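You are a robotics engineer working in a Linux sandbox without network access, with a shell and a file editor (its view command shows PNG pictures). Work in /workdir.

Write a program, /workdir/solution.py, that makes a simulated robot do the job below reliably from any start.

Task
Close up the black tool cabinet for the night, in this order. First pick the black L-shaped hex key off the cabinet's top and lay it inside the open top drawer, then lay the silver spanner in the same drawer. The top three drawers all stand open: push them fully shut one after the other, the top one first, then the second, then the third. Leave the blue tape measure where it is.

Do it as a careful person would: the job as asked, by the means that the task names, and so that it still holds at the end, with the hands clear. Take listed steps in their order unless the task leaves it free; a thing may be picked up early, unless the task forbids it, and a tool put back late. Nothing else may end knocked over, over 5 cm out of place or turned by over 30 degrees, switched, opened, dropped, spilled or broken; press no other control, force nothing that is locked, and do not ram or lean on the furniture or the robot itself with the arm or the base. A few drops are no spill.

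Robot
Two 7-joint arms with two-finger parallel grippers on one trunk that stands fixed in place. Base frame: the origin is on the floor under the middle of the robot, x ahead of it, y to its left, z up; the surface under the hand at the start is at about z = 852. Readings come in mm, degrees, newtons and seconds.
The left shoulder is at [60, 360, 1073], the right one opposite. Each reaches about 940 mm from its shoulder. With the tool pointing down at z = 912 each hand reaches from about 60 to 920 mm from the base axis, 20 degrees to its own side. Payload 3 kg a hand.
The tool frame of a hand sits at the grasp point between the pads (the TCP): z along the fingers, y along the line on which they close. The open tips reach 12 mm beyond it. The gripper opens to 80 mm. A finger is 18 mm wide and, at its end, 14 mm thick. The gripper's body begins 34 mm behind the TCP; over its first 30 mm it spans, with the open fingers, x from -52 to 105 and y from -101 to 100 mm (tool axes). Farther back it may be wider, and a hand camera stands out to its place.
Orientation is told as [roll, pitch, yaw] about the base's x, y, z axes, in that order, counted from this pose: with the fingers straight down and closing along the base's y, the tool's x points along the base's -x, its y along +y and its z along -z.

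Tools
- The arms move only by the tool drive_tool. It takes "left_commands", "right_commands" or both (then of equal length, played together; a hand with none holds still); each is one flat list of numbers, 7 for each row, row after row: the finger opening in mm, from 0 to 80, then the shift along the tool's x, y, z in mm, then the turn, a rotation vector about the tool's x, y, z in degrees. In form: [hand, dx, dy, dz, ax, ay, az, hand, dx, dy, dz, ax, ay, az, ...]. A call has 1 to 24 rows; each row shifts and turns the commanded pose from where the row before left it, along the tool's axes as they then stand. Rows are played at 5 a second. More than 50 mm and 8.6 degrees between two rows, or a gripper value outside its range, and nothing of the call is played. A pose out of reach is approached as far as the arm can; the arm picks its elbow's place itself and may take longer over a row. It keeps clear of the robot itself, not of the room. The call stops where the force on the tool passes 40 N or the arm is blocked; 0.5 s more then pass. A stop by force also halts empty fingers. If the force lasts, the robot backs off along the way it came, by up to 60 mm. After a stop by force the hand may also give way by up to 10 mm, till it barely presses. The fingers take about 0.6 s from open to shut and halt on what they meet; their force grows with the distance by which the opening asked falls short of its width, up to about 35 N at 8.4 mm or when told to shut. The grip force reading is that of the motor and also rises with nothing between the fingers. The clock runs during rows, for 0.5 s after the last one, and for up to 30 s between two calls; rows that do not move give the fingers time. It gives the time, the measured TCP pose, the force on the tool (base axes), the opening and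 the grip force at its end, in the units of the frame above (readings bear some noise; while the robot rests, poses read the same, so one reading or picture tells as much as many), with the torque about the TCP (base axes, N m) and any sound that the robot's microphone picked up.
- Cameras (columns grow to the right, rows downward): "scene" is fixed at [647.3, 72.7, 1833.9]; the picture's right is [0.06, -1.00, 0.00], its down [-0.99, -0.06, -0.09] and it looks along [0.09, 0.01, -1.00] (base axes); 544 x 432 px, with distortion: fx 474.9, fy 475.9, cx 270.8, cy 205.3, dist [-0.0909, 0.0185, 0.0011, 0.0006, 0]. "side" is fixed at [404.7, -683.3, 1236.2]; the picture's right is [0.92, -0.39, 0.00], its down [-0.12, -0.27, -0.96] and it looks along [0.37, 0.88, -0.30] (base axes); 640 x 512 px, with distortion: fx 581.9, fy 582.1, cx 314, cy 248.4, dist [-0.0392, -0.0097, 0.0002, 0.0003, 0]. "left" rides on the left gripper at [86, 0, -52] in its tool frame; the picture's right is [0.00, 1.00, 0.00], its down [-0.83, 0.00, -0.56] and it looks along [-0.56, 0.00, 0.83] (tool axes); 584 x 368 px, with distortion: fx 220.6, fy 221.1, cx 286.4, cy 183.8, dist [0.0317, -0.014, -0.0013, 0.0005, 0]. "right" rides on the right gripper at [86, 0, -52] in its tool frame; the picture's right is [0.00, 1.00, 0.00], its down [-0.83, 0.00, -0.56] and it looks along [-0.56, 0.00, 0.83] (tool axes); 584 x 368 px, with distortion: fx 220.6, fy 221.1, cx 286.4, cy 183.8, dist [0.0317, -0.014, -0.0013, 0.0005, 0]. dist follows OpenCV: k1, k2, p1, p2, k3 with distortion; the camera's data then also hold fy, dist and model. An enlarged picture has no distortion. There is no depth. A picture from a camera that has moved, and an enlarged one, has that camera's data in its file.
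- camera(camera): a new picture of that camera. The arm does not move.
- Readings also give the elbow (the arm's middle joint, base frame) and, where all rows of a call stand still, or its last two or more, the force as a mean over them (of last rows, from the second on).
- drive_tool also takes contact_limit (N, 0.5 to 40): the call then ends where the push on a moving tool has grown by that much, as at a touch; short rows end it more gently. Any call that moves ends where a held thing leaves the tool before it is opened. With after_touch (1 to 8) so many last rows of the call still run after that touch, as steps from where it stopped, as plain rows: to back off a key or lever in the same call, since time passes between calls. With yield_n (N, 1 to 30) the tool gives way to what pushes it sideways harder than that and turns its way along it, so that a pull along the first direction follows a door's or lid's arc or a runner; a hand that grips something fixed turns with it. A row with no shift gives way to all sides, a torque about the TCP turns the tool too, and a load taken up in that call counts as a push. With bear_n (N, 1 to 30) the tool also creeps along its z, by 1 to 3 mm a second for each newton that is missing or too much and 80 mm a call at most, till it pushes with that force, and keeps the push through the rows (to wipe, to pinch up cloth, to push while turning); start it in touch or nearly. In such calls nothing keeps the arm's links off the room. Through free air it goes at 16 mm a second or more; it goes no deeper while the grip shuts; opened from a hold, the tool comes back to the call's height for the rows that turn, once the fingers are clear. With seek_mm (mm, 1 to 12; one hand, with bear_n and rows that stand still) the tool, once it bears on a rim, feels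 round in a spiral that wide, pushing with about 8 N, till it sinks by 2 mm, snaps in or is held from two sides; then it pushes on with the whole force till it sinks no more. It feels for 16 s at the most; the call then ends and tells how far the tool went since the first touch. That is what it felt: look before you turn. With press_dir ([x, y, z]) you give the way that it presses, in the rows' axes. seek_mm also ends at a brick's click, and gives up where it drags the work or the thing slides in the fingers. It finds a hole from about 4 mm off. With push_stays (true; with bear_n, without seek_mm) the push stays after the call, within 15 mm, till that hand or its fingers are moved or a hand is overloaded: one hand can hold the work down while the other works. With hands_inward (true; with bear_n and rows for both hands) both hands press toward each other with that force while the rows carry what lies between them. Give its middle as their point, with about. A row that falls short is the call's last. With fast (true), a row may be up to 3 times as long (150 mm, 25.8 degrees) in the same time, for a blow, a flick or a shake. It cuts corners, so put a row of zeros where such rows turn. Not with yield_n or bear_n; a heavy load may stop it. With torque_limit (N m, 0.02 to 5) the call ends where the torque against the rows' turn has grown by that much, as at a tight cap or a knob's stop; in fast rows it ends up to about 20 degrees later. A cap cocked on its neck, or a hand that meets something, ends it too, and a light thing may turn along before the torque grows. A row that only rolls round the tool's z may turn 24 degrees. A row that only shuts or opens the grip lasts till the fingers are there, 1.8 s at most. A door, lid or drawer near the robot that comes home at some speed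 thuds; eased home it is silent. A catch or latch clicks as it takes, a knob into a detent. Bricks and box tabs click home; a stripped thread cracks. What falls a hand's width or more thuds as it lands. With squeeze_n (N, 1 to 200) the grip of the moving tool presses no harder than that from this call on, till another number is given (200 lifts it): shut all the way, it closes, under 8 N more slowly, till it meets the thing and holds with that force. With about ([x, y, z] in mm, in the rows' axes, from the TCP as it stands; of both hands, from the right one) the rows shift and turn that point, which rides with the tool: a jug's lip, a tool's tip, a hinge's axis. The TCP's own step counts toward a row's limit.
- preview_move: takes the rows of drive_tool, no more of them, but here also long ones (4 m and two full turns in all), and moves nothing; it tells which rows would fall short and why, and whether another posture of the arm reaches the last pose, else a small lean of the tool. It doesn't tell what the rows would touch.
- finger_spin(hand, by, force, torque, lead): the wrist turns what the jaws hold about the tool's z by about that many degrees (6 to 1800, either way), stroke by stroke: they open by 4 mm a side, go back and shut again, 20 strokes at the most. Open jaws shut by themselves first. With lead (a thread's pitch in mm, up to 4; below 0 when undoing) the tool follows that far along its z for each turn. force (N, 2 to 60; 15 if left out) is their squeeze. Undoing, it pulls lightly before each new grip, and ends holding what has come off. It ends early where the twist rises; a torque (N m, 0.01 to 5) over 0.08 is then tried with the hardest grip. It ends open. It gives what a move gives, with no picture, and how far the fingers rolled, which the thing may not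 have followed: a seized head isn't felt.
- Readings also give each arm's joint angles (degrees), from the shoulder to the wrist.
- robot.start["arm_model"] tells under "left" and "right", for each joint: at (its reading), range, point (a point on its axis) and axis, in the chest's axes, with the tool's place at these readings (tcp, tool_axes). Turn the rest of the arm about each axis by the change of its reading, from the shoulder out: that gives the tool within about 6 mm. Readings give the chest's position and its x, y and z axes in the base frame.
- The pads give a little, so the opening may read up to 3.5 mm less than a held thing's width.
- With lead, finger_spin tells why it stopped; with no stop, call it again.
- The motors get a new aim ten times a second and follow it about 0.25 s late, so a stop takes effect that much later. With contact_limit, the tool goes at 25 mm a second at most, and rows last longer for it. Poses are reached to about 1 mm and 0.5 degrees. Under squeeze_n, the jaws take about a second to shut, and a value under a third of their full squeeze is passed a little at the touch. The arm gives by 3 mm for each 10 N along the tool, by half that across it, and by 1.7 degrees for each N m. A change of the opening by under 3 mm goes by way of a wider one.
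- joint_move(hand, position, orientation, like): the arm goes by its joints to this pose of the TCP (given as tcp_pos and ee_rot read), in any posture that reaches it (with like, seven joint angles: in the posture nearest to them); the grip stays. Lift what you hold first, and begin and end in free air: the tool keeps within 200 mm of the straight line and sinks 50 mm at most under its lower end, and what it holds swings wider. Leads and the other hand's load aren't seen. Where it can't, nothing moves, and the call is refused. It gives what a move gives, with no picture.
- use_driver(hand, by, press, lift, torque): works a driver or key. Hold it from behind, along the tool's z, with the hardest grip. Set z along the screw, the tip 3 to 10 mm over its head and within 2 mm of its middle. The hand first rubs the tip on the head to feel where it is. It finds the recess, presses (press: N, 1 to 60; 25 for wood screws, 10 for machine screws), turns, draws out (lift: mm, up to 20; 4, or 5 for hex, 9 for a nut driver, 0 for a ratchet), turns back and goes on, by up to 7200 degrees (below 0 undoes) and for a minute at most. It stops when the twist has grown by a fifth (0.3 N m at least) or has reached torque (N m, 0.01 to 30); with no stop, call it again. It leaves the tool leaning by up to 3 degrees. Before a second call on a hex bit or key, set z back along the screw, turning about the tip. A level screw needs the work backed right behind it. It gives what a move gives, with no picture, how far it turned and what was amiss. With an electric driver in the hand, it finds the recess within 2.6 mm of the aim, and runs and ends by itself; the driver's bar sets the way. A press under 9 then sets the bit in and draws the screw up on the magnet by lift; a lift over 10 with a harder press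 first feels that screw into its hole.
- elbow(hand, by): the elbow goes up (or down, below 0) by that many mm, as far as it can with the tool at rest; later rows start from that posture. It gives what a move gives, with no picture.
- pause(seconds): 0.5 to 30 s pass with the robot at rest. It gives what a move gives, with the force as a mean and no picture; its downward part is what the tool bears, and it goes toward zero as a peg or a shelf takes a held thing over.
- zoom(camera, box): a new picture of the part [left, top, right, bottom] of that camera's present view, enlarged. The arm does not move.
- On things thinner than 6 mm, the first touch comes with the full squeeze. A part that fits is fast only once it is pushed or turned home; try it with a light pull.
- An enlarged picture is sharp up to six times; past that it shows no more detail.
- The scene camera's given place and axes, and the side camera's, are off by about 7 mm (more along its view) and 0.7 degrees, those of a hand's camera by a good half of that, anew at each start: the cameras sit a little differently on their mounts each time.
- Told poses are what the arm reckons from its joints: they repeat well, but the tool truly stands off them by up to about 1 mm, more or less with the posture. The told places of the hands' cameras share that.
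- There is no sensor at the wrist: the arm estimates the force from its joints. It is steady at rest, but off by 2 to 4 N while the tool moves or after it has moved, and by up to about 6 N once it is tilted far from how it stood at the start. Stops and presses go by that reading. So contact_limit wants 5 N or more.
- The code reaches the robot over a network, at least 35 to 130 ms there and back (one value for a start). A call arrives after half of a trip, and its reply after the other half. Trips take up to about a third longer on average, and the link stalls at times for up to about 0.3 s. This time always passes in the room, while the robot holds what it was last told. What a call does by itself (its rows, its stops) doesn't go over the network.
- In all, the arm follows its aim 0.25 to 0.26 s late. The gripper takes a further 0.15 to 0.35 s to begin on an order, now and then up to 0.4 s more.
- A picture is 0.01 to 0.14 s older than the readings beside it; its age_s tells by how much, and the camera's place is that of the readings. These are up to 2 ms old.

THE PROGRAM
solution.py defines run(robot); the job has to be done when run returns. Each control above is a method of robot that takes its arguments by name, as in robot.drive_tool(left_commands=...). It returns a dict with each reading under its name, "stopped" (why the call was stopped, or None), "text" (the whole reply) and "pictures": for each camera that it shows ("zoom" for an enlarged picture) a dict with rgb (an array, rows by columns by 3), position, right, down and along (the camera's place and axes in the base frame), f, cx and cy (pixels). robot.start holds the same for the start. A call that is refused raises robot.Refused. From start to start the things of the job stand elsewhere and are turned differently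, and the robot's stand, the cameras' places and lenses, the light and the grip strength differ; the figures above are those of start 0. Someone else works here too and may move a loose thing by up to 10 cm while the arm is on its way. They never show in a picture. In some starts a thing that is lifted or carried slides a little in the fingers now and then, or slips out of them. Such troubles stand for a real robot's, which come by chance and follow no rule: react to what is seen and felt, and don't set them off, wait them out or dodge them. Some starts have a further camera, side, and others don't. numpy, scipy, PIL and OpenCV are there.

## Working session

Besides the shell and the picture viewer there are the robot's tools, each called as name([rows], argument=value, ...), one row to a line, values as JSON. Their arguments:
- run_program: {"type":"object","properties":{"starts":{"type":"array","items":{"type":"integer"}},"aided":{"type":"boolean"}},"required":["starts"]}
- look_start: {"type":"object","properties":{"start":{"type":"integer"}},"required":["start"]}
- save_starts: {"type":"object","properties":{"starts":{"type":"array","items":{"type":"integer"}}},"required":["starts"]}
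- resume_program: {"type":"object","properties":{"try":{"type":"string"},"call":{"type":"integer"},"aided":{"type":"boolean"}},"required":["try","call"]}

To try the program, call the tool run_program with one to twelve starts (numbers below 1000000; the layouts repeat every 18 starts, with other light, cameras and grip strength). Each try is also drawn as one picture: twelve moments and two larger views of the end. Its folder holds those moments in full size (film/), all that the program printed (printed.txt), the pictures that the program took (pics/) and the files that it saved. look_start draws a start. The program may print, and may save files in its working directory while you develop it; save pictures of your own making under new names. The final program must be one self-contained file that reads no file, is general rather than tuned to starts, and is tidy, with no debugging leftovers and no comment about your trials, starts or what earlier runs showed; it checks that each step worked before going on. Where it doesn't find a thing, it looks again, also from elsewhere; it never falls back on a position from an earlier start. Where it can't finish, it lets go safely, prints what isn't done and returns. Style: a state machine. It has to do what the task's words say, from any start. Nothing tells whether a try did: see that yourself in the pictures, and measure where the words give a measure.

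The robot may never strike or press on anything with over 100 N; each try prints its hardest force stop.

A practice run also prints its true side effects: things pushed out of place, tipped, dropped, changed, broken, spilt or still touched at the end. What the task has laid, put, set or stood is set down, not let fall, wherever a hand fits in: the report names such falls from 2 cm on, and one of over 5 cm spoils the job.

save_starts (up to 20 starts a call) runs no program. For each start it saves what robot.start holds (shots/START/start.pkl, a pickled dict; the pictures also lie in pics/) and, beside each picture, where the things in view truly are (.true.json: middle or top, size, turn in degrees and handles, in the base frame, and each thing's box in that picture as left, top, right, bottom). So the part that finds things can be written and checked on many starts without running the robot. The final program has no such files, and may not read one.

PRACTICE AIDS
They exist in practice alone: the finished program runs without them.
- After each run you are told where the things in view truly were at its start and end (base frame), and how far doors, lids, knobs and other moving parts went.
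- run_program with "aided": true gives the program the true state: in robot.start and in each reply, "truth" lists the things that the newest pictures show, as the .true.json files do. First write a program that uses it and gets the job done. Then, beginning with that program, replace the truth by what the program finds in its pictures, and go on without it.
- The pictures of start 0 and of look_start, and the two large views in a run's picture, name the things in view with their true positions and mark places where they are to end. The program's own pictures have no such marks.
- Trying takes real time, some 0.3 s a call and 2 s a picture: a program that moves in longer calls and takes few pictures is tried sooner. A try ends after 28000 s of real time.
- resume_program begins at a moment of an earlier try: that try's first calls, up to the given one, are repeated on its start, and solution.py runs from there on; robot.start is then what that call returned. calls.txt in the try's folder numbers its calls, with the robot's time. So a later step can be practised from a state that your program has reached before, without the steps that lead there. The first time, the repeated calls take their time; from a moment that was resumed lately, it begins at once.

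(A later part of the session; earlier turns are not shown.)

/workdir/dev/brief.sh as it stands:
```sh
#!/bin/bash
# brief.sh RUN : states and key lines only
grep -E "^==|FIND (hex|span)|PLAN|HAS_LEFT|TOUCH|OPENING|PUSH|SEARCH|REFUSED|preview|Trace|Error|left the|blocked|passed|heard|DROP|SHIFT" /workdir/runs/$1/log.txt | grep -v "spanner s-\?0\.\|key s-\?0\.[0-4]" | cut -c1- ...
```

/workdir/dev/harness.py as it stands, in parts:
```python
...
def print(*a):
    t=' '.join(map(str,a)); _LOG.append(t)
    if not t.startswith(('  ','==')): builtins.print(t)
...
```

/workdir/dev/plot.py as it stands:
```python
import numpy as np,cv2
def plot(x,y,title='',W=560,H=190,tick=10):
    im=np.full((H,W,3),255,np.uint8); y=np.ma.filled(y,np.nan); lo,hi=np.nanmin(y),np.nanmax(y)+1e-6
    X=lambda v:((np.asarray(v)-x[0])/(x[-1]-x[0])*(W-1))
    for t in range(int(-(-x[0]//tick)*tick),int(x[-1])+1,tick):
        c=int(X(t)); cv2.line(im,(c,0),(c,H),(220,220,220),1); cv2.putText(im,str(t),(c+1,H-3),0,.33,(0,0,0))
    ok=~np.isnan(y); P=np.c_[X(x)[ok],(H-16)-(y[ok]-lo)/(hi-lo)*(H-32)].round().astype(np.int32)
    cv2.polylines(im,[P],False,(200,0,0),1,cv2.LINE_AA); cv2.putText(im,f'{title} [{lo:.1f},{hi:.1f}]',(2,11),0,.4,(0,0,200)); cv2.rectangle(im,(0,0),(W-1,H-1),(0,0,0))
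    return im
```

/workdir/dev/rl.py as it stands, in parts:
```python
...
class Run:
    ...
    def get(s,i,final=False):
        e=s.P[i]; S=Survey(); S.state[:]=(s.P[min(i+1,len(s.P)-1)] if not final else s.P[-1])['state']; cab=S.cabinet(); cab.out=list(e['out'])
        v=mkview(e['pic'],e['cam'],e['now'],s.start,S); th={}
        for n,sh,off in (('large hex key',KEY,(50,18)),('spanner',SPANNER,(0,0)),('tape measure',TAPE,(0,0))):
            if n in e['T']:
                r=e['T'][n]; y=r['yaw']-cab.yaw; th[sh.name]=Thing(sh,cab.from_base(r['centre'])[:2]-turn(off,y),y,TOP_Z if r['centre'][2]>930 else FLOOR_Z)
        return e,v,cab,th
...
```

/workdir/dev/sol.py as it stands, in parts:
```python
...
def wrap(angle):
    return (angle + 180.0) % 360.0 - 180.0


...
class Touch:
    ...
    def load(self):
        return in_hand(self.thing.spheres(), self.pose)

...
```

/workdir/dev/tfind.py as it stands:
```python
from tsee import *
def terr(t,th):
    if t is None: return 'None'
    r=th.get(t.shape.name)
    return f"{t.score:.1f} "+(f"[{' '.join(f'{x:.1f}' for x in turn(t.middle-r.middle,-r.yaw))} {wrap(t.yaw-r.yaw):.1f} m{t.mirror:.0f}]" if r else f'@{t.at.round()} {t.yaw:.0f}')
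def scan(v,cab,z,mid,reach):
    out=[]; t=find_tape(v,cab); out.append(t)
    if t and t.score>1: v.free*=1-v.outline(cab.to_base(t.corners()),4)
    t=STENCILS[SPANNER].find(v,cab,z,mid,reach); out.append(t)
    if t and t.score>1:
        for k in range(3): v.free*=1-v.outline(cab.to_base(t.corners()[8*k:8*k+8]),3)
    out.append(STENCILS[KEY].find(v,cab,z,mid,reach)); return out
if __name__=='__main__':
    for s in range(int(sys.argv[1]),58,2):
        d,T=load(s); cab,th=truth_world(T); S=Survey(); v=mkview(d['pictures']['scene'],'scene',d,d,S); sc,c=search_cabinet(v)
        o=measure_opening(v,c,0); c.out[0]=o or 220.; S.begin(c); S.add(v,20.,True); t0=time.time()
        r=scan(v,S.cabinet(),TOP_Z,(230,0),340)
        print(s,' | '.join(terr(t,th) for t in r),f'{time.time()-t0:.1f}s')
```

View /workdir/runs/017_start0/film.png

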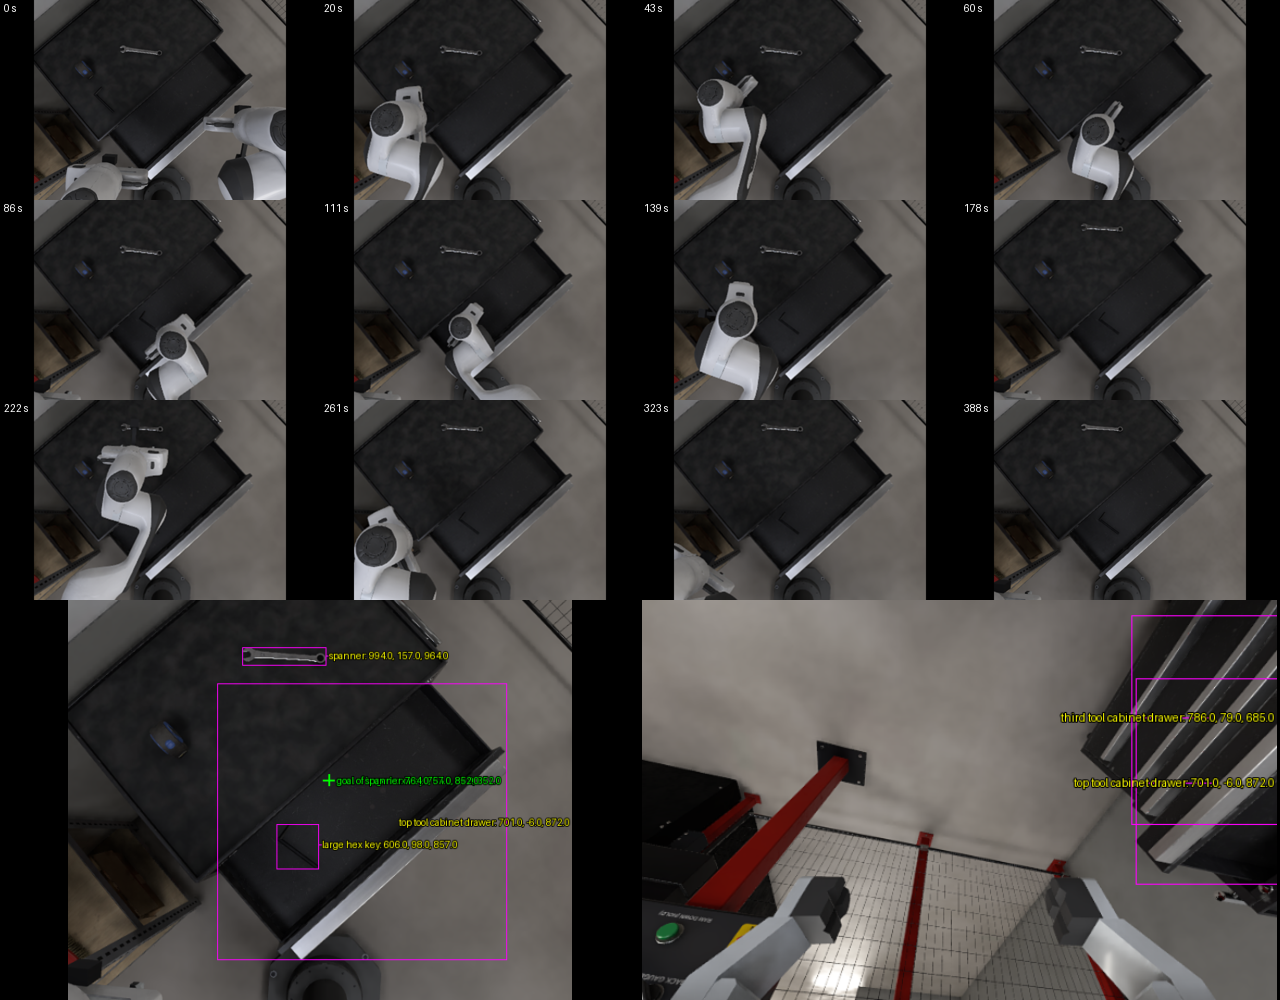

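```bash
cd /workdir/runs; ls | tr '\n' ' '; echo; ls 017_start0; for d in 017_start2 017_start4 017_start5 017_start6 017_start57 017_start13 017_start3; do echo "--- $d"; grep -E "DROP|PLAN|== (RECOVER|LAY|WIDEN)|heard" $d/log.txt | cut -c1-130 | awk '!/PLAN/ || (prev !~ /PLAN/) {print} {prev=$0}' ; done
```

```text
002_start3 003_start0 006_start1 007_start0 007_start1 007_start2 007_start3 007_start4 007_start5 008_start10 008_start11 008_start6 008_start7 008_start8 008_start9 009_start12 009_start13 009_start14 009_start15 009_start16 009_start17 010_start0 010_start1 010_start12 010_start14 010_start15 010_start2 011_start13 011_start16 011_start17 011_start3 011_start4 011_start8 012_start18 012_start19 012_start20 012_start21 012_start22 012_start23 012_start24 012_start25 012_start26 012_start27 012_start28 012_start29 013_start25 014_start26 015_start21 015_start23 015_start25 015_start30 015_start32 015_start33 015_start36 015_start39 015_start41 015_start43 015_start44 015_start48 016_start23 016_start42 016_start50 016_start53 016_start54 016_start57 017_start0 017_start13 017_start2 017_start3 017_start4 017_start5 017_start57 017_start6 
calls.txt
film
film.png
log.txt
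pics
pics.pkl
printed.txt
solution.py
--- 017_start2
  PLAN pick left [50 229 972 -61 0] sw0.0 open29.0 cost16 -> [-70 160 864 -12 0] n3 1.4s
  DROP at [-73.6 179.1] yaw -17
  #46 t66 l 3 p[-57.6 167.7 1003.9 -16.7 0.0] F[-0 -2 -1] g23.1 q[29 18 -2 104 0 58 10]   ['heard: thud']
== RECOVER t70 call49
  PLAN pick left [-66 178 864 -13 0] sw0.0 open35.0 cost13 -> [-73 160 864 -18 0] n3 1.3s
== LAY t100 call71
  PLAN SLIDE right [222 62 984 204 48] sw0.0 open0.0 cost54 -> [108 -4 984 204 48] n1 2.3s
  DROP at [-35.0 -6.9] yaw 34
== RECOVER t205 call137
  PLAN pick right [-79 50 864 25 0] sw0.0 open39.0 cost51 -> [-100 0 864 48 0] n3 0.7s
== LAY t237 call159
  #179 t282 r 24 p[-49.8 199.8 917.4 0.0 -34.7] F[-2 -2 -1] g0.0 q[53 35 -15 101 -39 23 76]  stopped in row 19 (right hand): CONTA
  #206 t324 l 24 p[-49.4 -149.7 818.7 0.3 -55.2] F[1 -2 1] g0.0 q[79 74 -45 69 -23 23 92]  stopped in row 19 (left hand): CONTACT 
  #216 t343 l 24 p[-51.5 -51.1 727.3 11.9 -45.2] F[-1 -1 2] g0.0 q[76 74 -40 80 -16 21 93]  stopped in row 19 (left hand): CONTACT
--- 017_start4
  PLAN pick left [107 105 973 -71 -5] sw0.0 open35.0 cost10 -> [-69 80 865 -18 -5] n3 1.6s
  DROP at [-66.2 112.7] yaw 168
  #47 t69 l 3 p[-71.7 120.7 1004.0 -11.8 0.0] F[1 1 -1] g23.2 q[27 13 -3 112 1 55 12]   ['heard: thud']
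== RECOVER t73 call50
  PLAN pick left [-67 109 864 -8 0] sw0.0 open35.0 cost6 -> [-72 80 864 -12 0] n3 0.6s
== LAY t102 call72
  PLAN SLIDE right [197 -47 984 192 40] sw0.0 open0.0 cost35 -> [123 -104 984 192 40] n1 4.2s
  DROP at [-102.1 -46.1] yaw -24
  #129 t194 r 3 p[-115.7 -39.9 1004.6 156.0 4.9] F[1 0 1] g27.5 q[31 11 2 116 -6 51 -120]   ['heard: thud']
== RECOVER t198 call132
  PLAN pick left [-89 -50 865 -24 5] sw0.0 open39.0 cost13 -> [-87 -40 865 -24 5] n3 0.6s
== LAY t243 call165
  #184 t281 l 24 p[-48.4 -99.9 916.9 -0.1 -35.0] F[0 0 -0] g0.0 q[53 35 -15 100 -39 24 76]  stopped in row 20 (left hand): CONTACT
  #194 t300 l 24 p[-49.3 -199.0 820.9 0.1 -45.2] F[1 -1 -0] g0.0 q[75 64 -38 81 -18 19 80]  stopped in row 19 (left hand): CONTACT
  #204 t318 l 24 p[-49.2 -149.9 724.7 0.1 -55.6] F[1 -1 1] g0.0 q[88 88 -56 85 3 5 84]  stopped in row 20 (left hand): CONTACT ['h
--- 017_start5
  PLAN pick right [240 78 972 43 0] sw-15.0 open35.0 cost15 -> [-71 160 864 12 0] n3 2.4s
  DROP at [-72.8 153.5] yaw -168
  #47 t66 r 3 p[-70.7 160.4 1003.7 12.3 0.0] F[1 -0 1] g23.1 q[-2 -6 7 136 1 50 38]   ['heard: thud']
== RECOVER t70 call50
  PLAN pick right [-68 155 864 16 0] sw0.0 open35.0 cost14 -> [-71 160 864 12 0] n3 0.7s
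== LAY t99 call72
  PLAN pick right [37 -189 975 96 25] sw0.0 open19.0 cost67 -> [-134 0 867 30 25] n3 0.6s
  DROP at [-37.2 -57.1] yaw -120
== RECOVER t143 call104
  PLAN SLIDE right [-110 9 875 2 20] sw0.0 open0.0 cost142 -> [-124 57 875 41 20] n1 1.9s
== LAY t373 call231
  #258 t421 l 24 p[-46.5 100.0 917.7 -0.0 -34.8] F[-1 1 3] g0.0 q[62 57 -5 65 -10 24 22]  stopped in row 21 (left hand): CONTACT [
  #268 t438 l 24 p[-46.0 -0.0 820.4 0.1 -44.9] F[-1 1 2] g0.0 q[71 78 -15 46 -17 16 43]  stopped in row 20 (left hand): CONTACT ['
  #278 t457 l 24 p[-47.1 100.9 726.6 0.3 -45.3] F[-2 2 3] g0.0 q[66 86 -18 47 -7 4 33]  stopped in row 20 (left hand): CONTACT ['h
--- 017_start6
  PLAN pick left [112 91 972 -21 0] sw15.0 open35.0 cost9 -> [-71 -40 864 -12 0] n3 0.7s
  DROP at [-21.9 -6.0] yaw 166
  #41 t61 l 3 p[-17.3 -1.0 1004.6 -14.4 0.0] F[3 1 -0] g22.9 q[11 5 -8 123 1 52 34]   ['heard: thud']
== RECOVER t66 call44
  PLAN pick left [-95 20 865 -130 5] sw0.0 open35.0 cost37 -> [-123 -80 865 -168 5] n3 0.4s
== RECOVER t100 call69
  PLAN pick left [-74 -2 865 -29 -10] sw0.0 open35.0 cost29 -> [-83 -80 865 -36 -10] n3 0.7s
== RECOVER t132 call91
  PLAN pick right [-65 -7 866 -26 -20] sw0.0 open35.0 cost35 -> [-76 0 866 -36 -20] n3 0.6s
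== LAY t179 call124
  PLAN pick left [174 -82 972 -33 0] sw15.0 open39.0 cost16 -> [-91 -120 864 -36 0] n3 1.7s
  DROP at [-30.7 -112.4] yaw -35
== RECOVER t243 call167
  PLAN SLIDE left [-61 -141 873 -9 0] sw15.0 open0.0 cost70 -> [-96 -177 873 35 0] n1 4.8s
== LAY t500 call290
  #318 t555 r 24 p[-47.3 -0.0 917.6 0.0 -34.9] F[-1 1 0] g0.0 q[54 53 -4 74 -5 19 12]  stopped in row 20 (right hand): CONTACT ['h
  #328 t573 r 24 p[-48.1 -0.1 821.6 -0.4 -45.0] F[-2 2 1] g0.0 q[60 65 -11 73 3 -2 12]  stopped in row 19 (right hand): CONTACT ['
  #338 t591 r 24 p[-48.0 0.7 728.3 -0.3 -45.1] F[-2 3 -1] g0.0 q[58 80 -11 59 0 -3 16]  stopped in row 19 (right hand): CONTACT ['
--- 017_start57
  PLAN SLIDE left [160 263 984 -182 40] sw0.0 open0.0 cost41 -> [91 247 984 -182 40] n1 2.5s
  DROP at [-55.1 146.8] yaw 156
  #86 t143 l 3 p[-69.7 159.8 1005.5 -24.1 -10.0] F[0 -0 -0] g22.8 q[15 21 2 103 0 46 -8]   ['heard: thud']
== RECOVER t147 call89
  PLAN pick left [-68 148 865 -20 -5] sw0.0 open35.0 cost17 -> [-74 120 865 -24 -5] n3 0.5s
== LAY t178 call111
  PLAN SLIDE right [74 -25 984 173 40] sw0.0 open0.0 cost53 -> [44 -199 984 151 40] n1 3.5s
  DROP at [-88.9 -176.5] yaw 145
  #211 t343 r 3 p[-108.7 -162.5 1006.4 -35.5 20.1] F[1 2 -1] g27.3 q[11 28 3 88 14 78 45]   ['heard: thud']
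== RECOVER t347 call214
  PLAN pick right [-91 -178 864 -36 0] sw0.0 open39.0 cost20 -> [-91 -160 864 -36 0] n3 0.9s
== LAY t378 call236
  #255 t418 r 24 p[-47.1 50.1 916.1 0.2 -35.0] F[-1 -0 0] g14.1 q[42 43 -13 90 -30 22 60]  stopped in row 17 (right hand): the for
  #265 t437 r 24 p[-48.0 100.5 818.9 0.0 -55.3] F[-1 1 1] g0.0 q[74 76 -52 83 -2 2 71]  stopped in row 21 (right hand): CONTACT ['
  #275 t457 r 24 p[-48.0 50.5 728.2 0.1 -45.0] F[0 -2 1] g0.0 q[64 77 -40 82 7 -0 55]  stopped in row 20 (right hand): CONTACT ['h
--- 017_start13
  PLAN SLIDE left [235 118 984 -161 40] sw0.0 open0.0 cost45 -> [55 19 984 -161 40] n1 4.8s
== RECOVER t106 call67
  PLAN pick left [124 167 972 -163 0] sw0.0 open35.0 cost12 -> [-126 120 864 -162 0] n3 0.6s
  DROP at [-30.9 144.4] yaw 18
  #96 t147 l 3 p[-32.0 137.5 1003.6 -162.6 0.1] F[-2 -0 -0] g23.2 q[15 15 2 109 -1 56 -146]   ['heard: thud']
== RECOVER t151 call99
  PLAN None
== WIDEN t158 call104
  PLAN SLIDE right [-40 68 875 -5 -20] sw0.0 open0.0 cost44 -> [-122 72 875 -5 -20] n1 7.5s
== LAY t284 call178
  PLAN pick right [112 -159 973 11 -5] sw0.0 open39.0 cost5 -> [-123 -160 865 12 -5] n3 1.0s
  DROP at [-35.4 -160.5] yaw -168
== RECOVER t342 call219
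  PLAN SLIDE right [-60 -131 873 -1 0] sw0.0 open0.0 cost38 -> [-143 -142 873 21 0] n1 3.5s
== LAY t421 call269
  #288 t464 l 24 p[-48.0 -199.8 917.6 -0.1 -34.6] F[-1 5 2] g0.0 q[55 40 -14 92 -34 28 74]  stopped in row 21 (left hand): CONTACT
  #298 t482 l 24 p[-49.0 -199.8 818.4 -0.1 -55.0] F[3 4 -2] g0.0 q[89 72 -55 95 -9 4 84]  stopped in row 20 (left hand): CONTACT [
  #308 t499 l 24 p[-48.9 -199.8 725.0 -0.0 -54.9] F[3 2 -1] g0.0 q[88 87 -55 86 3 4 83]  stopped in row 17 (left hand): the force 
--- 017_start3
  PLAN SLIDE left [160 261 984 -182 40] sw0.0 open0.0 cost41 -> [91 247 984 -182 40] n1 3.6s
  DROP at [-59.0 152.1] yaw 162
  #69 t107 l 3 p[-64.1 160.5 1005.8 -18.1 -10.1] F[-0 1 -1] g22.9 q[18 22 -1 101 0 47 -2]   ['heard: thud']
== RECOVER t111 call72
  PLAN pick left [-62 150 865 -15 -5] sw0.0 open35.0 cost10 -> [-68 120 865 -18 -5] n3 0.4s
== LAY t140 call94
  PLAN SLIDE right [78 -37 984 158 40] sw0.0 open0.0 cost53 -> [44 -211 984 136 40] n1 2.7s
  DROP at [-28.4 -194.8] yaw 117
== RECOVER t275 call178
  PLAN None
== WIDEN t282 call183
== WIDEN t388 call253
  PLAN pick left [-172 -189 864 -106 0] sw0.0 open39.0 cost6 -> [-169 -120 864 -108 0] n3 0.6s
== LAY t819 call554
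  #575 t867 l 24 p[-47.3 -100.0 917.4 0.2 -35.1] F[-2 2 -0] g0.0 q[44 48 -11 80 -29 28 62]  stopped in row 20 (left hand): CONTACT
  #585 t885 l 24 p[-48.1 -100.9 819.9 0.1 -55.0] F[-0 2 -0] g0.0 q[74 76 -52 83 -1 2 69]  stopped in row 20 (left hand): CONTACT [
  #595 t904 l 24 p[-48.0 -50.4 727.1 -0.1 -45.0] F[-1 1 -2] g0.0 q[64 77 -40 82 8 0 54]  stopped in row 21 (left hand): CONTACT ['
```

```bash
cd /workdir/runs; cat 017_start0/printed.txt | head -30; head -5 017_start0/calls.txt; ls 017_start0/*; ls -d *_start0 *_start18 *_start36 *_start54
```

```text
Not done: the spanner isn't laid in the drawer; the top drawer isn't shut; the second drawer isn't shut; the third drawer isn't shut.
LOCA SURV SEEK APPR AIM PINC CARR RECO APPR AIM PINC CARR LAY CONF APPR AIM SLID AIM APPR SEEK APPR SEEK APPR SEEK APPR SEEK APPR SEEK APPR SEEK APPR SEEK APPR SEEK APPR SEEK APPR SEEK APPR SEEK APPR SEEK APPR SEEK APPR SEEK APPR GIVE
1 3.1 s joint_move
2 4.8 s joint_move
3 5.9 s pause
4 8.0 s joint_move
5 9.2 s joint_move
017_start0/calls.txt
017_start0/film.png
017_start0/log.txt
017_start0/pics.pkl
017_start0/printed.txt
017_start0/solution.py

017_start0/film:
00_0s.png
01_20s.png
02_43s.png
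03_60s.png
04_86s.png
05_111s.png
06_139s.png
07_178s.png
08_222s.png
09_261s.png
10_323s.png
11_388s.png

017_start0/pics:
000_left.json
000_left.png
000_right.json
000_right.png
000_scene.json
000_scene.png
000_side.json
000_side.png
011_scene.json
011_scene.png
017_left.json
017_left.png
023_zoom.json
023_zoom.png
029_left.json
029_left.png
036_left.json
036_left.png
058_left.json
058_left.png
074_right.json
074_right.png
080_right.json
080_right.png
101_right.json
101_right.png
120_left.json
120_left.png
133_left.json
133_left.png
143_zoom.json
143_zoom.png
150_left.json
150_left.png
154_left.json
154_left.png
163_zoom.json
163_zoom.png
170_left.json
170_left.png
175_left.json
175_left.png
184_zoom.json
184_zoom.png
191_left.json
191_left.png
195_left.json
195_left.png
204_zoom.json
204_zoom.png
211_left.json
211_left.png
215_left.json
215_left.png
224_zoom.json
224_zoom.png
231_left.json
231_left.png
235_left.json
235_left.png
244_zoom.json
244_zoom.png
250_left.json
250_left.png
255_left.json
255_left.png
263_zoom.json
263_zoom.png
270_left.json
270_left.png
274_left.json
274_left.png
003_start0
007_start0
010_start0
012_start18
015_start36
016_start54
017_start0
```

```bash
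cd /workdir/dev; ./brief.sh 017_start3 150 | sed -n '/DROP at \[-28/,$p' | head -90
```

```text
  DROP at [-28.4 -194.8] yaw 117
== RECOVER t275 call178
  FIND spanner s1.3 [-33 -197] 258 z852 err[34.3 4.3] -173.0
== APPROACH t282 call183
  PLAN None
== WIDEN t282 call183
  PUSH right (-35.0, -35.0) cost22 sw0.0 [-46.8 100.0 916.7 0.0 -35.0]
== SEEK t311 call196
  FIND hex key s2.8 [-106 101] 162 z852 err[0.1 4.5] -0.2
== SEEK t320 call205
  FIND spanner s1.0 [-109 -174] 259 z852 err[57.7 8.1] -171.9
  FIND hex key s3.3 [-103 105] 162 z852 err[-1.5 -0.2] 0.1
== WIDEN t388 call253
  PUSH left (-35.0, -35.0) cost21 sw15.0 [-46.8 -150.0 916.7 0.0 -35.0]
== SEEK t428 call275
  FIND hex key s2.7 [-164 100] 162 z852 err[-0.4 4.6] -0.5
== SEEK t437 call284
  FIND spanner s1.1 [-172 -189] 254 z852 err[41.8 7.9] -177.0
  FIND hex key s2.6 [-164 101] 161 z852 err[0.7 2.6] -1.5
== APPROACH t487 call319
  PLAN pick left [-172 -189 864 -106 0] sw0.0 open39.0 cost6 -> [-169 -120 864 -108 0] n3 0.6s
== AIM t508 call333
== SEEK t508 call334
  FIND hex key s2.7 [-163 100] 162 z852 err[-0.7 4.0] -0.3
== SEEK t520 call344
  FIND spanner s1.2 [-172 -203] 241 z852 err[28.8 3.1] 169.8
  FIND hex key s2.6 [-164 101] 161 z852 err[0.7 2.6] -1.5
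== APPROACH t572 call379
  PLAN pick right [-172 -203 865 61 5] sw0.0 open39.0 cost6 -> [-172 -200 865 60 5] n3 0.6s
== AIM t579 call383
== SEEK t579 call384
  FIND hex key s2.8 [-163 101] 162 z852 err[-0.7 3.8] -0.1
== SEEK t588 call392
  FIND spanner s1.1 [-170 -200] 240 z852 err[32.3 2.4] 168.8
  FIND hex key s2.7 [-164 100] 158 z852 err[-0.2 1.9] -4.5
== APPROACH t637 call427
  PLAN pick right [-170 -200 865 60 5] sw0.0 open39.0 cost6 -> [-172 -200 865 60 5] n3 0.6s
== AIM t644 call431
  PLAN pick right [-170 -200 865 60 5] sw0.0 open39.0 cost6 -> [-172 -200 865 60 5] n3 0.4s
== PINCH t651 call436
  TOUCH 0.3 F[-0.7 -1.0 1.5]
== AIM t665 call445
== SEEK t665 call446
  FIND spanner s1.0 [-161 -193] 240 z852 err[33.0 -2.0] 172.6
  FIND hex key s2.7 [-163 100] 162 z852 err[-0.8 3.9] -0.3
== APPROACH t673 call453
  PLAN pick right [-161 -193 864 60 0] sw0.0 open39.0 cost6 -> [-169 -160 864 60 0] n3 0.5s
== AIM t683 call459
  FIND spanner s1.2 [-171 -213] 249 z852 err[10.9 -0.6] -177.9
  PLAN pick right [-171 -213 865 69 10] sw0.0 open39.0 cost9 -> [-173 -200 865 72 10] n3 0.4s
  HAS_LEFT True spanner s1.2 [-171 -213] 249 z852 err[10.9 -0.6] -177.9
== AIM t695 call468
== SEEK t695 call469
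  FIND spanner s1.0 [-161 -193] 240 z852 err[32.9 -1.8] 172.6
  FIND hex key s2.7 [-164 101] 162 z852 err[-0.5 4.0] 0.1
== SEEK t704 call477
  FIND spanner s1.3 [-174 -208] 239 z852 err[14.0 4.1] 172.0
  FIND hex key s2.8 [-165 99] 158 z852 err[0.2 2.1] -4.6
== APPROACH t756 call512
  PLAN pick left [-174 -208 864 -121 0] sw0.0 open39.0 cost10 -> [-168 -120 864 -120 0] n3 0.8s
== AIM t779 call526
  FIND spanner s1.4 [-178 -215] 250 z852 err[6.5 4.2] -177.3
  PLAN pick left [-178 -215 864 -110 0] sw0.0 open39.0 cost10 -> [-168 -120 864 -108 0] n3 0.6s
== PINCH t786 call531
  TOUCH 0.6 F[-1.2 1.5 0.6]
== AIM t800 call540
  FIND spanner s2.1 [-190 -220] 61 z852 err[-0.7 1.1] 0.1
  PLAN pick left [-190 -220 864 -119 0] sw0.0 open39.0 cost9 -> [-168 -120 864 -120 0] n3 0.6s
  HAS_LEFT False spanner s2.1 [-190 -220] 61 z852 err[-0.7 1.1] 0.1
== PINCH t807 call546
  TOUCH 0.7 F[0.7 0.8 -0.5]
== CARRY t815 call551
== LAY t819 call554
  TOUCH 0.5 F[-0.2 0.8 1.3]
== CONFIRM t833 call562
  FIND spanner s3.1 [-170 -122] 60 z852 err[-3.3 1.0] 0.7
== SHUT t833 call563
  PUSH left (-25.0, -35.0) cost12 sw0.0 [-46.8 -100.0 916.7 0.0 -35.0]
  #575 t867 l 24 p[-47.3 -100.0 917.4 0.2 -35.1] F[-2 2 -0] g0.0 q[44 48 -11 80 -29 28 62]  stopped in row 20 (left hand): CONTACT ['heard: click']
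== SHUT t870 call578
  OPENING 1 102.49723772392227
  PUSH left (-45.0, -55.0) cost15 sw15.0 [-47.5 -100.0 818.0 0.0 -55.0]
  #585 t885 l 24 p[-48.1 -100.9 819.9 0.1 -55.0] F[-0 2 -0] g0.0 q[74 76 -52 83 -1 2 69]  stopped in row 20 (left hand): CONTACT ['heard: click']
== SHUT t889 call588
  OPENING 2 102.91125637573079
  PUSH left (-35.0, -45.0) cost16 sw0.0 [-47.3 -50.0 727.1 0.0 -45.0]
  #595 t904 l 24 p[-48.0 -50.4 727.1 -0.1 -45.0] F[-1 1 -2] g0.0 q[64 77 -40 82 8 0 54]  stopped in row 21 (left hand): CONTACT ['heard: click']
== INSPECT t908 call598
  OPENING 0 0.0
  OPENING 1 0.0
```

```bash
cd /workdir/dev; ./brief.sh 017_start5 150 | sed -n '/DROP at \[-37/,/LAY/p' | grep -v "^==\|FIND hex"; echo; ./brief.sh 017_start6 150 | sed -n '/DROP at \[-30/,/LAY/p' | grep -v "^==\|FIND hex"
```

```text
  DROP at [-37.2 -57.1] yaw -120
  FIND spanner s4.7 [-112 -16] 257 z852 err[-2.0 -0.4] -0.1
  PLAN SLIDE right [-110 9 875 2 20] sw0.0 open0.0 cost142 -> [-124 57 875 41 20] n1 1.9s
  FIND spanner s4.2 [-112 -17] 257 z852 err[-1.1 0.2] 0.1
  PLAN SLIDE right [-110 8 875 2 20] sw0.0 open0.0 cost142 -> [-124 57 875 41 20] n1 1.4s
  TOUCH -2.6 F[-1.5 -0.6 1.3]
  FIND spanner s4.6 [-116 29] 270 z852 err[-0.3 -0.2] -0.4
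  PLAN SLIDE right [-120 27 875 30 20] sw0.0 open0.0 cost59 -> [-108 37 875 -14 20] n1 1.5s
  FIND spanner s4.7 [-116 29] 270 z852 err[-0.6 -0.4] -0.6
  PLAN SLIDE right [-120 27 875 30 20] sw0.0 open0.0 cost59 -> [-108 37 875 -14 20] n1 1.2s
  TOUCH -2.9 F[0.1 -1.1 1.3]
  FIND spanner s4.2 [-103 35] 264 z852 err[-1.1 -0.5] -0.5
  PLAN SLIDE right [-97 87 873 39 0] sw0.0 open0.0 cost41 -> [-64 35 873 -5 0] n1 7.6s
  FIND spanner s5.0 [-102 35] 264 z852 err[-1.7 -0.2] -0.5
  PLAN SLIDE right [-97 87 873 39 0] sw0.0 open0.0 cost40 -> [-64 35 873 -5 0] n1 1.4s
  TOUCH 0.3 F[0.0 -0.4 1.6]
  FIND spanner s4.5 [-101 27] 258 z852 err[-1.3 0.0] 0.1
  PLAN SLIDE right [-90 78 873 33 0] sw0.0 open0.0 cost46 -> [-60 30 873 -11 0] n1 6.1s
  FIND spanner s5.0 [-101 27] 258 z852 err[-1.7 0.2] 0.0
  PLAN SLIDE right [-90 78 873 33 0] sw0.0 open0.0 cost46 -> [-60 30 873 -11 0] n1 1.8s
  TOUCH 0.3 F[0.9 0.5 2.6]
  FIND spanner s4.4 [-101 22] 254 z852 err[-0.8 0.2] 0.2
  PLAN SLIDE right [-98 47 875 -1 20] sw0.0 open0.0 cost127 -> [-118 52 875 38 20] n1 4.2s
  FIND spanner s4.2 [-101 22] 254 z852 err[-0.6 -0.3] 0.2
  PLAN SLIDE right [-98 47 875 -1 20] sw0.0 open0.0 cost127 -> [-118 52 875 38 20] n1 1.6s
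  TOUCH -2.6 F[0.9 0.2 0.1]
  FIND spanner s4.6 [-110 30] 259 z852 err[-0.8 -0.2] -0.0
  PLAN SLIDE right [-99 81 873 49 0] sw0.0 open0.0 cost49 -> [-61 31 873 5 0] n1 6.6s
  FIND spanner s3.2 [-109 31] 259 z852 err[-1.5 0.5] 0.4
  PLAN SLIDE right [-99 82 873 49 0] sw0.0 open0.0 cost50 -> [-61 31 873 5 0] n1 1.8s
  TOUCH -2.5 F[-1.2 0.2 0.3]
  FIND spanner s2.1 [-105 -2] 37 z852 err[-2.8 0.5] 179.5
  PLAN pick right [-126 -18 866 37 20] sw0.0 open39.0 cost37 -> [-124 0 866 30 20] n3 0.3s
  FIND spanner s3.8 [-102 0] 218 z852 err[-2.4 0.6] 0.2
  PLAN pick right [-123 -16 866 38 20] sw0.0 open39.0 cost33 -> [-123 0 866 30 20] n3 0.2s
  HAS_LEFT False spanner s3.8 [-102 0] 218 z852 err[-2.4 0.6] 0.2
  TOUCH 0.2 F[1.0 -0.3 1.2]

  DROP at [-30.7 -112.4] yaw -35
  FIND spanner s3.9 [-55 -142] 276 z852 err[1.7 -0.0] -0.5
  PLAN SLIDE left [-61 -141 873 -9 0] sw15.0 open0.0 cost70 -> [-96 -177 873 35 0] n1 4.8s
  FIND spanner s4.4 [-55 -140] 275 z852 err[-0.6 0.5] -0.9
  PLAN SLIDE left [-61 -139 873 -10 0] sw15.0 open0.0 cost71 -> [-96 -177 873 34 0] n1 1.3s
  TOUCH -2.7 F[0.4 -1.8 1.9]
  FIND spanner s4.9 [-90 -166] 288 z852 err[-2.4 1.4] -0.5
  PLAN SLIDE left [-87 -164 875 -147 20] sw0.0 open0.0 cost98 -> [-100 -176 875 -213 20] n1 13.0s
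  FIND spanner s4.1 [-91 -168] 289 z852 err[-1.1 -0.2] 0.4
  PLAN SLIDE left [-88 -166 875 -146 20] sw0.0 open0.0 cost95 -> [-100 -211 875 -212 20] n1 1.4s
  TOUCH -2.8 F[-1.8 -0.2 1.3]
  FIND spanner s4.6 [-89 -184] 287 z852 err[-3.5 -0.3] -0.3
  PLAN SLIDE left [-86 -181 875 -133 20] sw0.0 open0.0 cost96 -> [-99 -175 875 -199 20] n1 8.9s
  FIND spanner s4.2 [-89 -186] 287 z852 err[-1.4 -0.5] 0.3
  PLAN SLIDE left [-86 -183 875 -133 20] sw0.0 open0.0 cost97 -> [-99 -175 875 -199 20] n1 1.2s
  TOUCH -3.0 F[0.3 -2.4 -0.2]
  FIND spanner s4.4 [-93 -175] 285 z852 err[-2.4 -0.8] -0.1
  PLAN SLIDE left [-86 -184 875 -135 20] sw0.0 open0.0 cost94 -> [-109 -183 875 -201 20] n1 8.5s
  FIND spanner s4.3 [-92 -176] 285 z852 err[-1.0 -0.6] -0.1
  PLAN SLIDE left [-86 -186 875 -135 20] sw0.0 open0.0 cost93 -> [-109 -183 875 -201 20] n1 1.0s
  TOUCH -3.4 F[-0.8 -1.0 3.7]
  FIND spanner s4.4 [-107 -169] 279 z852 err[-2.3 -0.5] -0.2
  PLAN SLIDE left [-100 -211 873 -51 0] sw15.0 open0.0 cost43 -> [-73 -129 873 -7 0] n1 9.5s
  FIND spanner s3.1 [-105 -171] 278 z852 err[0.0 0.3] -0.6
  PLAN SLIDE left [-99 -213 873 -52 0] sw0.0 open0.0 cost46 -> [-73 -129 873 -8 0] n1 1.2s
  TOUCH -3.4 F[1.2 0.6 0.6]
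  FIND spanner s4.6 [-101 -101] 310 z852 err[-0.6 1.0] -0.3
  PLAN pick left [-101 -101 864 -50 0] sw0.0 open39.0 cost30 -> [-98 -120 864 -42 0] n3 0.7s
  FIND spanner s3.7 [-102 -102] 310 z852 err[-0.2 -0.1] -0.1
  PLAN pick left [-102 -102 864 -50 0] sw0.0 open39.0 cost30 -> [-98 -120 864 -42 0] n3 0.1s
  HAS_LEFT False spanner s3.7 [-102 -102] 310 z852 err[-0.2 -0.1] -0.1
  TOUCH 0.2 F[0.8 -1.6 0.5]
```

```bash
cd /workdir/dev; grep -nE "pic[0-9]+|^==" ../runs/017_start3/log.txt | sed -n '/RECOVER t275/,$p' | cut -c1-50 | tr '\n' ' ' | sed 's/  */ /g' | cut -c1-2500; python3 - <<'E'
import pickle
D=pickle.load(open('/workdir/runs/017_start3/pics.pkl','rb'))
last=None
for i,p in enumerate(D['pics']):
    s=p['T'].get('spanner')
    if s and (s['centre'],s['yaw'])!=last: print(i,p['tag'],p['cam'],{k:v for k,v in s.items() if k in('centre','yaw','size','tilt')}); last=(s['centre'],s['yaw'])
E
```

```text
224:== RECOVER t275 call178 228: #183 pic17 camera right 231:== APPROACH t282 call183 233:== WIDEN t282 call183 244:== SEEK t311 call196 251: #204 pic18 zoom scene 254: #205 pic19 zoom scene 257:== SEEK t320 call205 265: #214 pic20 camera left 273: #218 pic21 camera left 293: #235 pic22 camera right 302: #240 pic23 camera right 318: #253 pic24 camera left 324:== WIDEN t388 call253 343:== SEEK t428 call275 350: #283 pic25 zoom scene 353: #284 pic26 zoom scene 356:== SEEK t437 call284 364: #293 pic27 camera left 372: #297 pic28 camera left 392: #314 pic29 camera right 401: #319 pic30 camera right 407:== APPROACH t487 call319 421:== AIM t508 call333 422: #334 pic31 camera left 426:== SEEK t508 call334 434: #343 pic32 zoom scene 437: #344 pic33 zoom scene 440:== SEEK t520 call344 448: #353 pic34 camera left 456: #357 pic35 camera left 476: #374 pic36 camera right 485: #379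 pic37 camera right 491:== APPROACH t572 call379 496:== AIM t579 call383 497: #384 pic38 camera right 501:== SEEK t579 call384 507: #391 pic39 zoom scene 510: #392 pic40 zoom scene 513:== SEEK t588 call392 521: #401 pic41 camera left 529: #405 pic42 camera left 549: #422 pic43 camera right 558: #427 pic44 camera right 564:== APPROACH t637 call427 569:== AIM t644 call431 570: #432 pic45 camera right 577:== PINCH t651 call436 585:== AIM t665 call445 586: #446 pic46 camera right 590:== SEEK t665 call446 595: #452 pic47 zoom scene 598: #453 pic48 zoom scene 601:== APPROACH t673 call453 608:== AIM t683 call459 609: #460 pic49 camera right 616: #465 pic50 camera right 620:== AIM t695 call468 621: #469 pic51 camera right 625:== SEEK t695 call469 631: #476 pic52 zoom scene 634: #477 pic53 zoom scene 637:== SEEK t704 call477 645: #486 pic54 camera left 653: #490 pic55 camera left 673: #507 pic56 camera right 682: #512 pic57 camera right 688:== APPROACH t756 call512 702:== AIM t779 call526 703: #527 pic58 camera left 710:== PINCH t786 call531 718:== AIM t800 call540 719: #541 pic59 camera left 726: #546 pic60 camera left 728:== PINCH t807 call546 733:== CARRY t815 call551 736:== LAY t819 call554 744:== CONFIRM t833 call562 745: #563 pic61 camera left 748:== SHUT t833 call563 761:== SHUT t870 call578 762: #579 pic62 camera scene 770:== SHUT t889 call588 771: #589 pic63 camera scene 779:== INSPECT t908 call598 787: #607 pic64 camera scene 
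0 LOCATE scene {'centre': [857.0, -38.0, 964.0], 'size': [174.0, 30.0, 9.0], 'yaw': 112.0, 'tilt': 1}
12 AIM right {'centre': [826.0, -210.0, 964.0], 'size': [174.0, 30.0, 9.0], 'yaw': 97.0, 'tilt': 1}
14 AIM right {'centre': [845.0, -213.0, 964.0], 'size': [174.0, 30.0, 9.0], 'yaw': 86.0, 'tilt': 1}
17 RECOVER right {'centre': [737.0, -234.0, 887.0], 'size': [174.0, 30.0, 9.0], 'yaw': 71.0, 'tilt': 157}
18 SEEK scene {'centre': [657.0, -234.0, 887.0], 'size': [174.0, 30.0, 9.0], 'yaw': 71.0, 'tilt': 157}
25 SEEK scene {'centre': [599.0, -234.0, 887.0], 'size': [174.0, 30.0, 9.0], 'yaw': 71.0, 'tilt': 157}
46 AIM right {'centre': [601.0, -225.0, 885.0], 'size': [174.0, 30.0, 9.0], 'yaw': 67.0, 'tilt': 158}
59 AIM left {'centre': [590.0, -219.0, 856.0], 'size': [174.0, 30.0, 9.0], 'yaw': 61.0, 'tilt': 179}
61 CONFIRM left {'centre': [611.0, -118.0, 856.0], 'size': [174.0, 30.0, 9.0], 'yaw': 59.0, 'tilt': 179}
62 SHUT scene {'centre': [970.0, -119.0, 856.0], 'size': [174.0, 30.0, 9.0], 'yaw': 59.0, 'tilt': 179}
```

```bash
cd /workdir/dev; cat moves.py; cat tmove.py; cat mv0.txt mv1.txt | cut -c1-200
```

```text
from rl import *
for name in sys.argv[1:]:
    R=Run(name); last={}
    for i,e in enumerate(R.P):
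        for n in ('large hex key','spanner','tape measure'):
            if n in e['seen']:
                t=e['T'][n]; p=np.array(t['centre'])
                if n in last and np.linalg.norm(p-last[n][0])>2: print(name,n,f'pic{last[n][2]}->{i}',e['tag'],(p-last[n][0]).round(),round(wrap(t['yaw']-last[n][1])))
                last[n]=(p,t['yaw'],i)
from tplan import *
import pickle
part=int(sys.argv[1]); N=int(sys.argv[2]); fails=[]
for s in range(part,18,2):
    d,T=load(s); cab,th0=truth_world(T); arms={h:Arm(h,d,cab) for h in HANDS}; rng=np.random.default_rng(s); line=''
    if 'tape measure' not in th0:
        print('no tape',s)
    for k in range(N):
        n=('hex key','spanner')[k%2]; mv=n if k%4<2 or k%8>5 or 'tape measure' not in th0 else 'tape measure'; th=dict(th0)
        while True:
            t=th0[mv].moved(th0[mv].middle,turn((rng.uniform(50,100),0),rng.uniform(0,360)),rng.uniform(-20,20))
            P=Planner(cab,arms,[x for kk,x in th0.items() if kk!=mv])
            if 0<t.middle[0]<DEPTH and abs(t.middle[1])<HALF_WIDTH and clearance(t.spheres()*(1,1,0,1)+(0,0,965,0),P.standing_on(TOP_Z))>5: break
        th[mv]=t; others=[x for kk,x in th.items() if kk!=n and not (n=='spanner' and kk=='hex key')]; t=th[n]; failed=[]; seq=''
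        for step in range(5):
            P=Planner(cab,arms,others,failed); g=P.picks(t,most=1)
            if g: seq+='P'; break
            g=P.slides(t)
            if not g: seq+='X'; break
            g=g[0]; seq+='s'; failed.append(g); e=g.way[0]; t=t.moved(g.pose[:2],e[:2]-g.pose[:2]+rng.normal(size=2)*2,e[3]-g.pose[3]+rng.normal()*8)
        line+=' '+seq
        if not seq.endswith('P'): fails.append((s,n,t,others)); print('   FAIL',s,n,mv,seq,t.middle.round(),round(wrap(t.yaw)),[(o.shape.name,o.middle.round().tolist()) for o in others],flush=True)
    print(s,line,flush=True)
pickle.dump(fails,open(f'fails{part}.pkl','wb'))
0  P sP P sP P P P sP P P P sP
no tape 2
2  P P P sP P sP P P P sP P P
4  P sP P sP P P P sP P sP P sP
no tape 6
6  P P P P P P P P P P P P
no tape 8
8  P sP P P P sP P sP P sP P sP
no tape 10
10  P sP P sP P sP P sP P ssP P sP
no tape 12
12  P P P sP P sP P sP P P P P
14  P P P P P sP P sP P P P P
no tape 16
   FAIL 16 spanner spanner X [ 249. -107.] 114 []
16  P sP sP sP sP X sP sP sP P P sP
no tape 1
1  P P P sP P sP P P P P P sP
no tape 3
3  P sP P ssP sP sP P sP sP ssP sP sP
5  P P P P P P P P P P P P
no tape 7
7  P P P P P P P P P P sP P
no tape 9
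9  P sP P sP sP sP P sP P sP P sP
no tape 11
11  P P P P P P P sP P sP P sP
   FAIL 13 hex key hex key X [323.  60.] 30 [('spanner', [108.0, -161.0]), ('tape measure', [251.0, -89.0])]
   FAIL 13 hex key hex key X [335. 100.] 36 [('spanner', [108.0, -161.0]), ('tape measure', [251.0, -89.0])]
13  X P sP P P P X P sP P sP P
no tape 15
15  P P P sP P sP sP P sP P P sP
no tape 17
17  P P P P P P P P P P P P
```

```bash
cd /workdir/dev; cat > someone.py <<'E'
from rl import *
import glob,os
S={'left':np.array([60,360.]),'right':np.array([60,-360.])}
for d in sorted(glob.glob('/workdir/runs/*')):
    if not os.path.exists(d+'/pics.pkl'): continue
    try: D=pickle.load(open(d+'/pics.pkl','rb'))
    except Exception as e: print(d,'ERR'); continue
    L=open(d+'/log.txt').read().split('\n') if os.path.exists(d+'/log.txt') else []
    # between pictures: any real contact?
    contact={}; cur=-1
    for l in L:
        if ' pic' in l and l.strip().startswith('#'): cur=int(l.split('pic')[1].split()[0])
        if l.startswith('  TOUCH') and float(l.split()[1])>-5.5 : contact[cur]=contact.get(cur,'')+'T'
        if l.startswith('== CARRY'): contact[cur]=contact.get(cur,'')+'C'
        if l.startswith('== SLIDE'): contact[cur]=contact.get(cur,'')+'S'
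    last={}; out=[]
    for i,e in enumerate(D['pics']):
        for n in ('large hex key','spanner','tape measure'):
            if n in e.get('seen',[]):
                t=e['T'][n]; p=np.array(t['centre'])
                if n in last and np.linalg.norm(p-last[n][0])>25 and p[2]>950 and last[n][0][2]>950:
                    c=''.join(contact.get(j,'') for j in range(last[n][2],i))
                    if 'C' not in c and not ('S' in c and 'T' in c):
                        out.append(f"{n} pic{last[n][2]}->{i} {c} from {last[n][0][:2]} by {(p-last[n][0])[:2]} |{np.linalg.norm(p-last[n][0]):.0f}| turn {round(wrap(t['yaw']-last[n][1]))} shoulder {min(np.linalg.norm(last[n][0][:2]-s) for s in S.values()):.0f}->{min(np.linalg.norm(p[:2]-s) for s in S.values()):.0f}")
                last[n]=(p,t['yaw'],i)
    print(os.path.basename(d),*out)
E
python3 someone.py
```

```text
Traceback (most recent call last):
  File "/workdir/dev/someone.py", line 17, in <module>
    for i,e in enumerate(D['pics']):
                         ~^^^^^^^^
TypeError: list indices must be integers or slices, not str
```

```bash
cd /workdir/dev; sed -i "s/    L=open(d+'\/log.txt')/    if not isinstance(D,dict): continue\n    L=open(d+'\/log.txt')/" someone.py; python3 someone.py
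```

```text
006_start1
007_start0
007_start1
007_start2
007_start3
007_start4
007_start5
008_start10 large hex key pic3->4  from [855. 196.] by [87. 14.] |88| turn -2 shoulder 812->895
008_start11 large hex key pic3->4  from [799. 174.] by [ 73. -13.] |74| turn -3 shoulder 762->836
008_start6 large hex key pic3->4  from [628. 460.] by [ 99. -14.] |100| turn 0 shoulder 577->673
008_start7
008_start8
008_start9
009_start12
009_start13
009_start14
009_start15 large hex key pic3->4  from [792.   3.] by [ 30. -72.] |78| turn -5 shoulder 814->816
009_start16
009_start17
010_start0
010_start1 large hex key pic3->4  from [855. 169.] by [11. 59.] |60| turn 1 shoulder 818->817
010_start12 large hex key pic3->4  from [801.  18.] by [ -5. -94.] |94| turn -12 shoulder 816->789
010_start14 large hex key pic3->4  from [845. 263.] by [-53. -13.] |55| turn 0 shoulder 791->740
010_start15
010_start2
011_start13
011_start16
011_start17
011_start3
011_start4
011_start8
012_start18
012_start19
012_start20
012_start21
012_start22
012_start23
012_start24
012_start25
012_start26
012_start27
012_start28
012_start29
015_start21 large hex key pic3->4 S from [918. 264.] by [-48. -18.] |51| turn -1 shoulder 863->818
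015_start23
015_start25 large hex key pic3->4  from [ 883. -315.] by [ 57. -50.] |76| turn 6 shoulder 824->880
015_start30
015_start32
015_start33
015_start36
015_start39
015_start41
015_start43
015_start44
015_start48
016_start23
016_start42
016_start50
016_start53
016_start54
016_start57
017_start0 spanner pic9->10 S from [897. 154.] by [97.  3.] |97| turn 2 shoulder 862->956
017_start13
017_start2
017_start3
017_start4
017_start5
017_start57 large hex key pic3->4 S from [918. 264.] by [ 63. -42.] |76| turn -4 shoulder 863->931
017_start6
```

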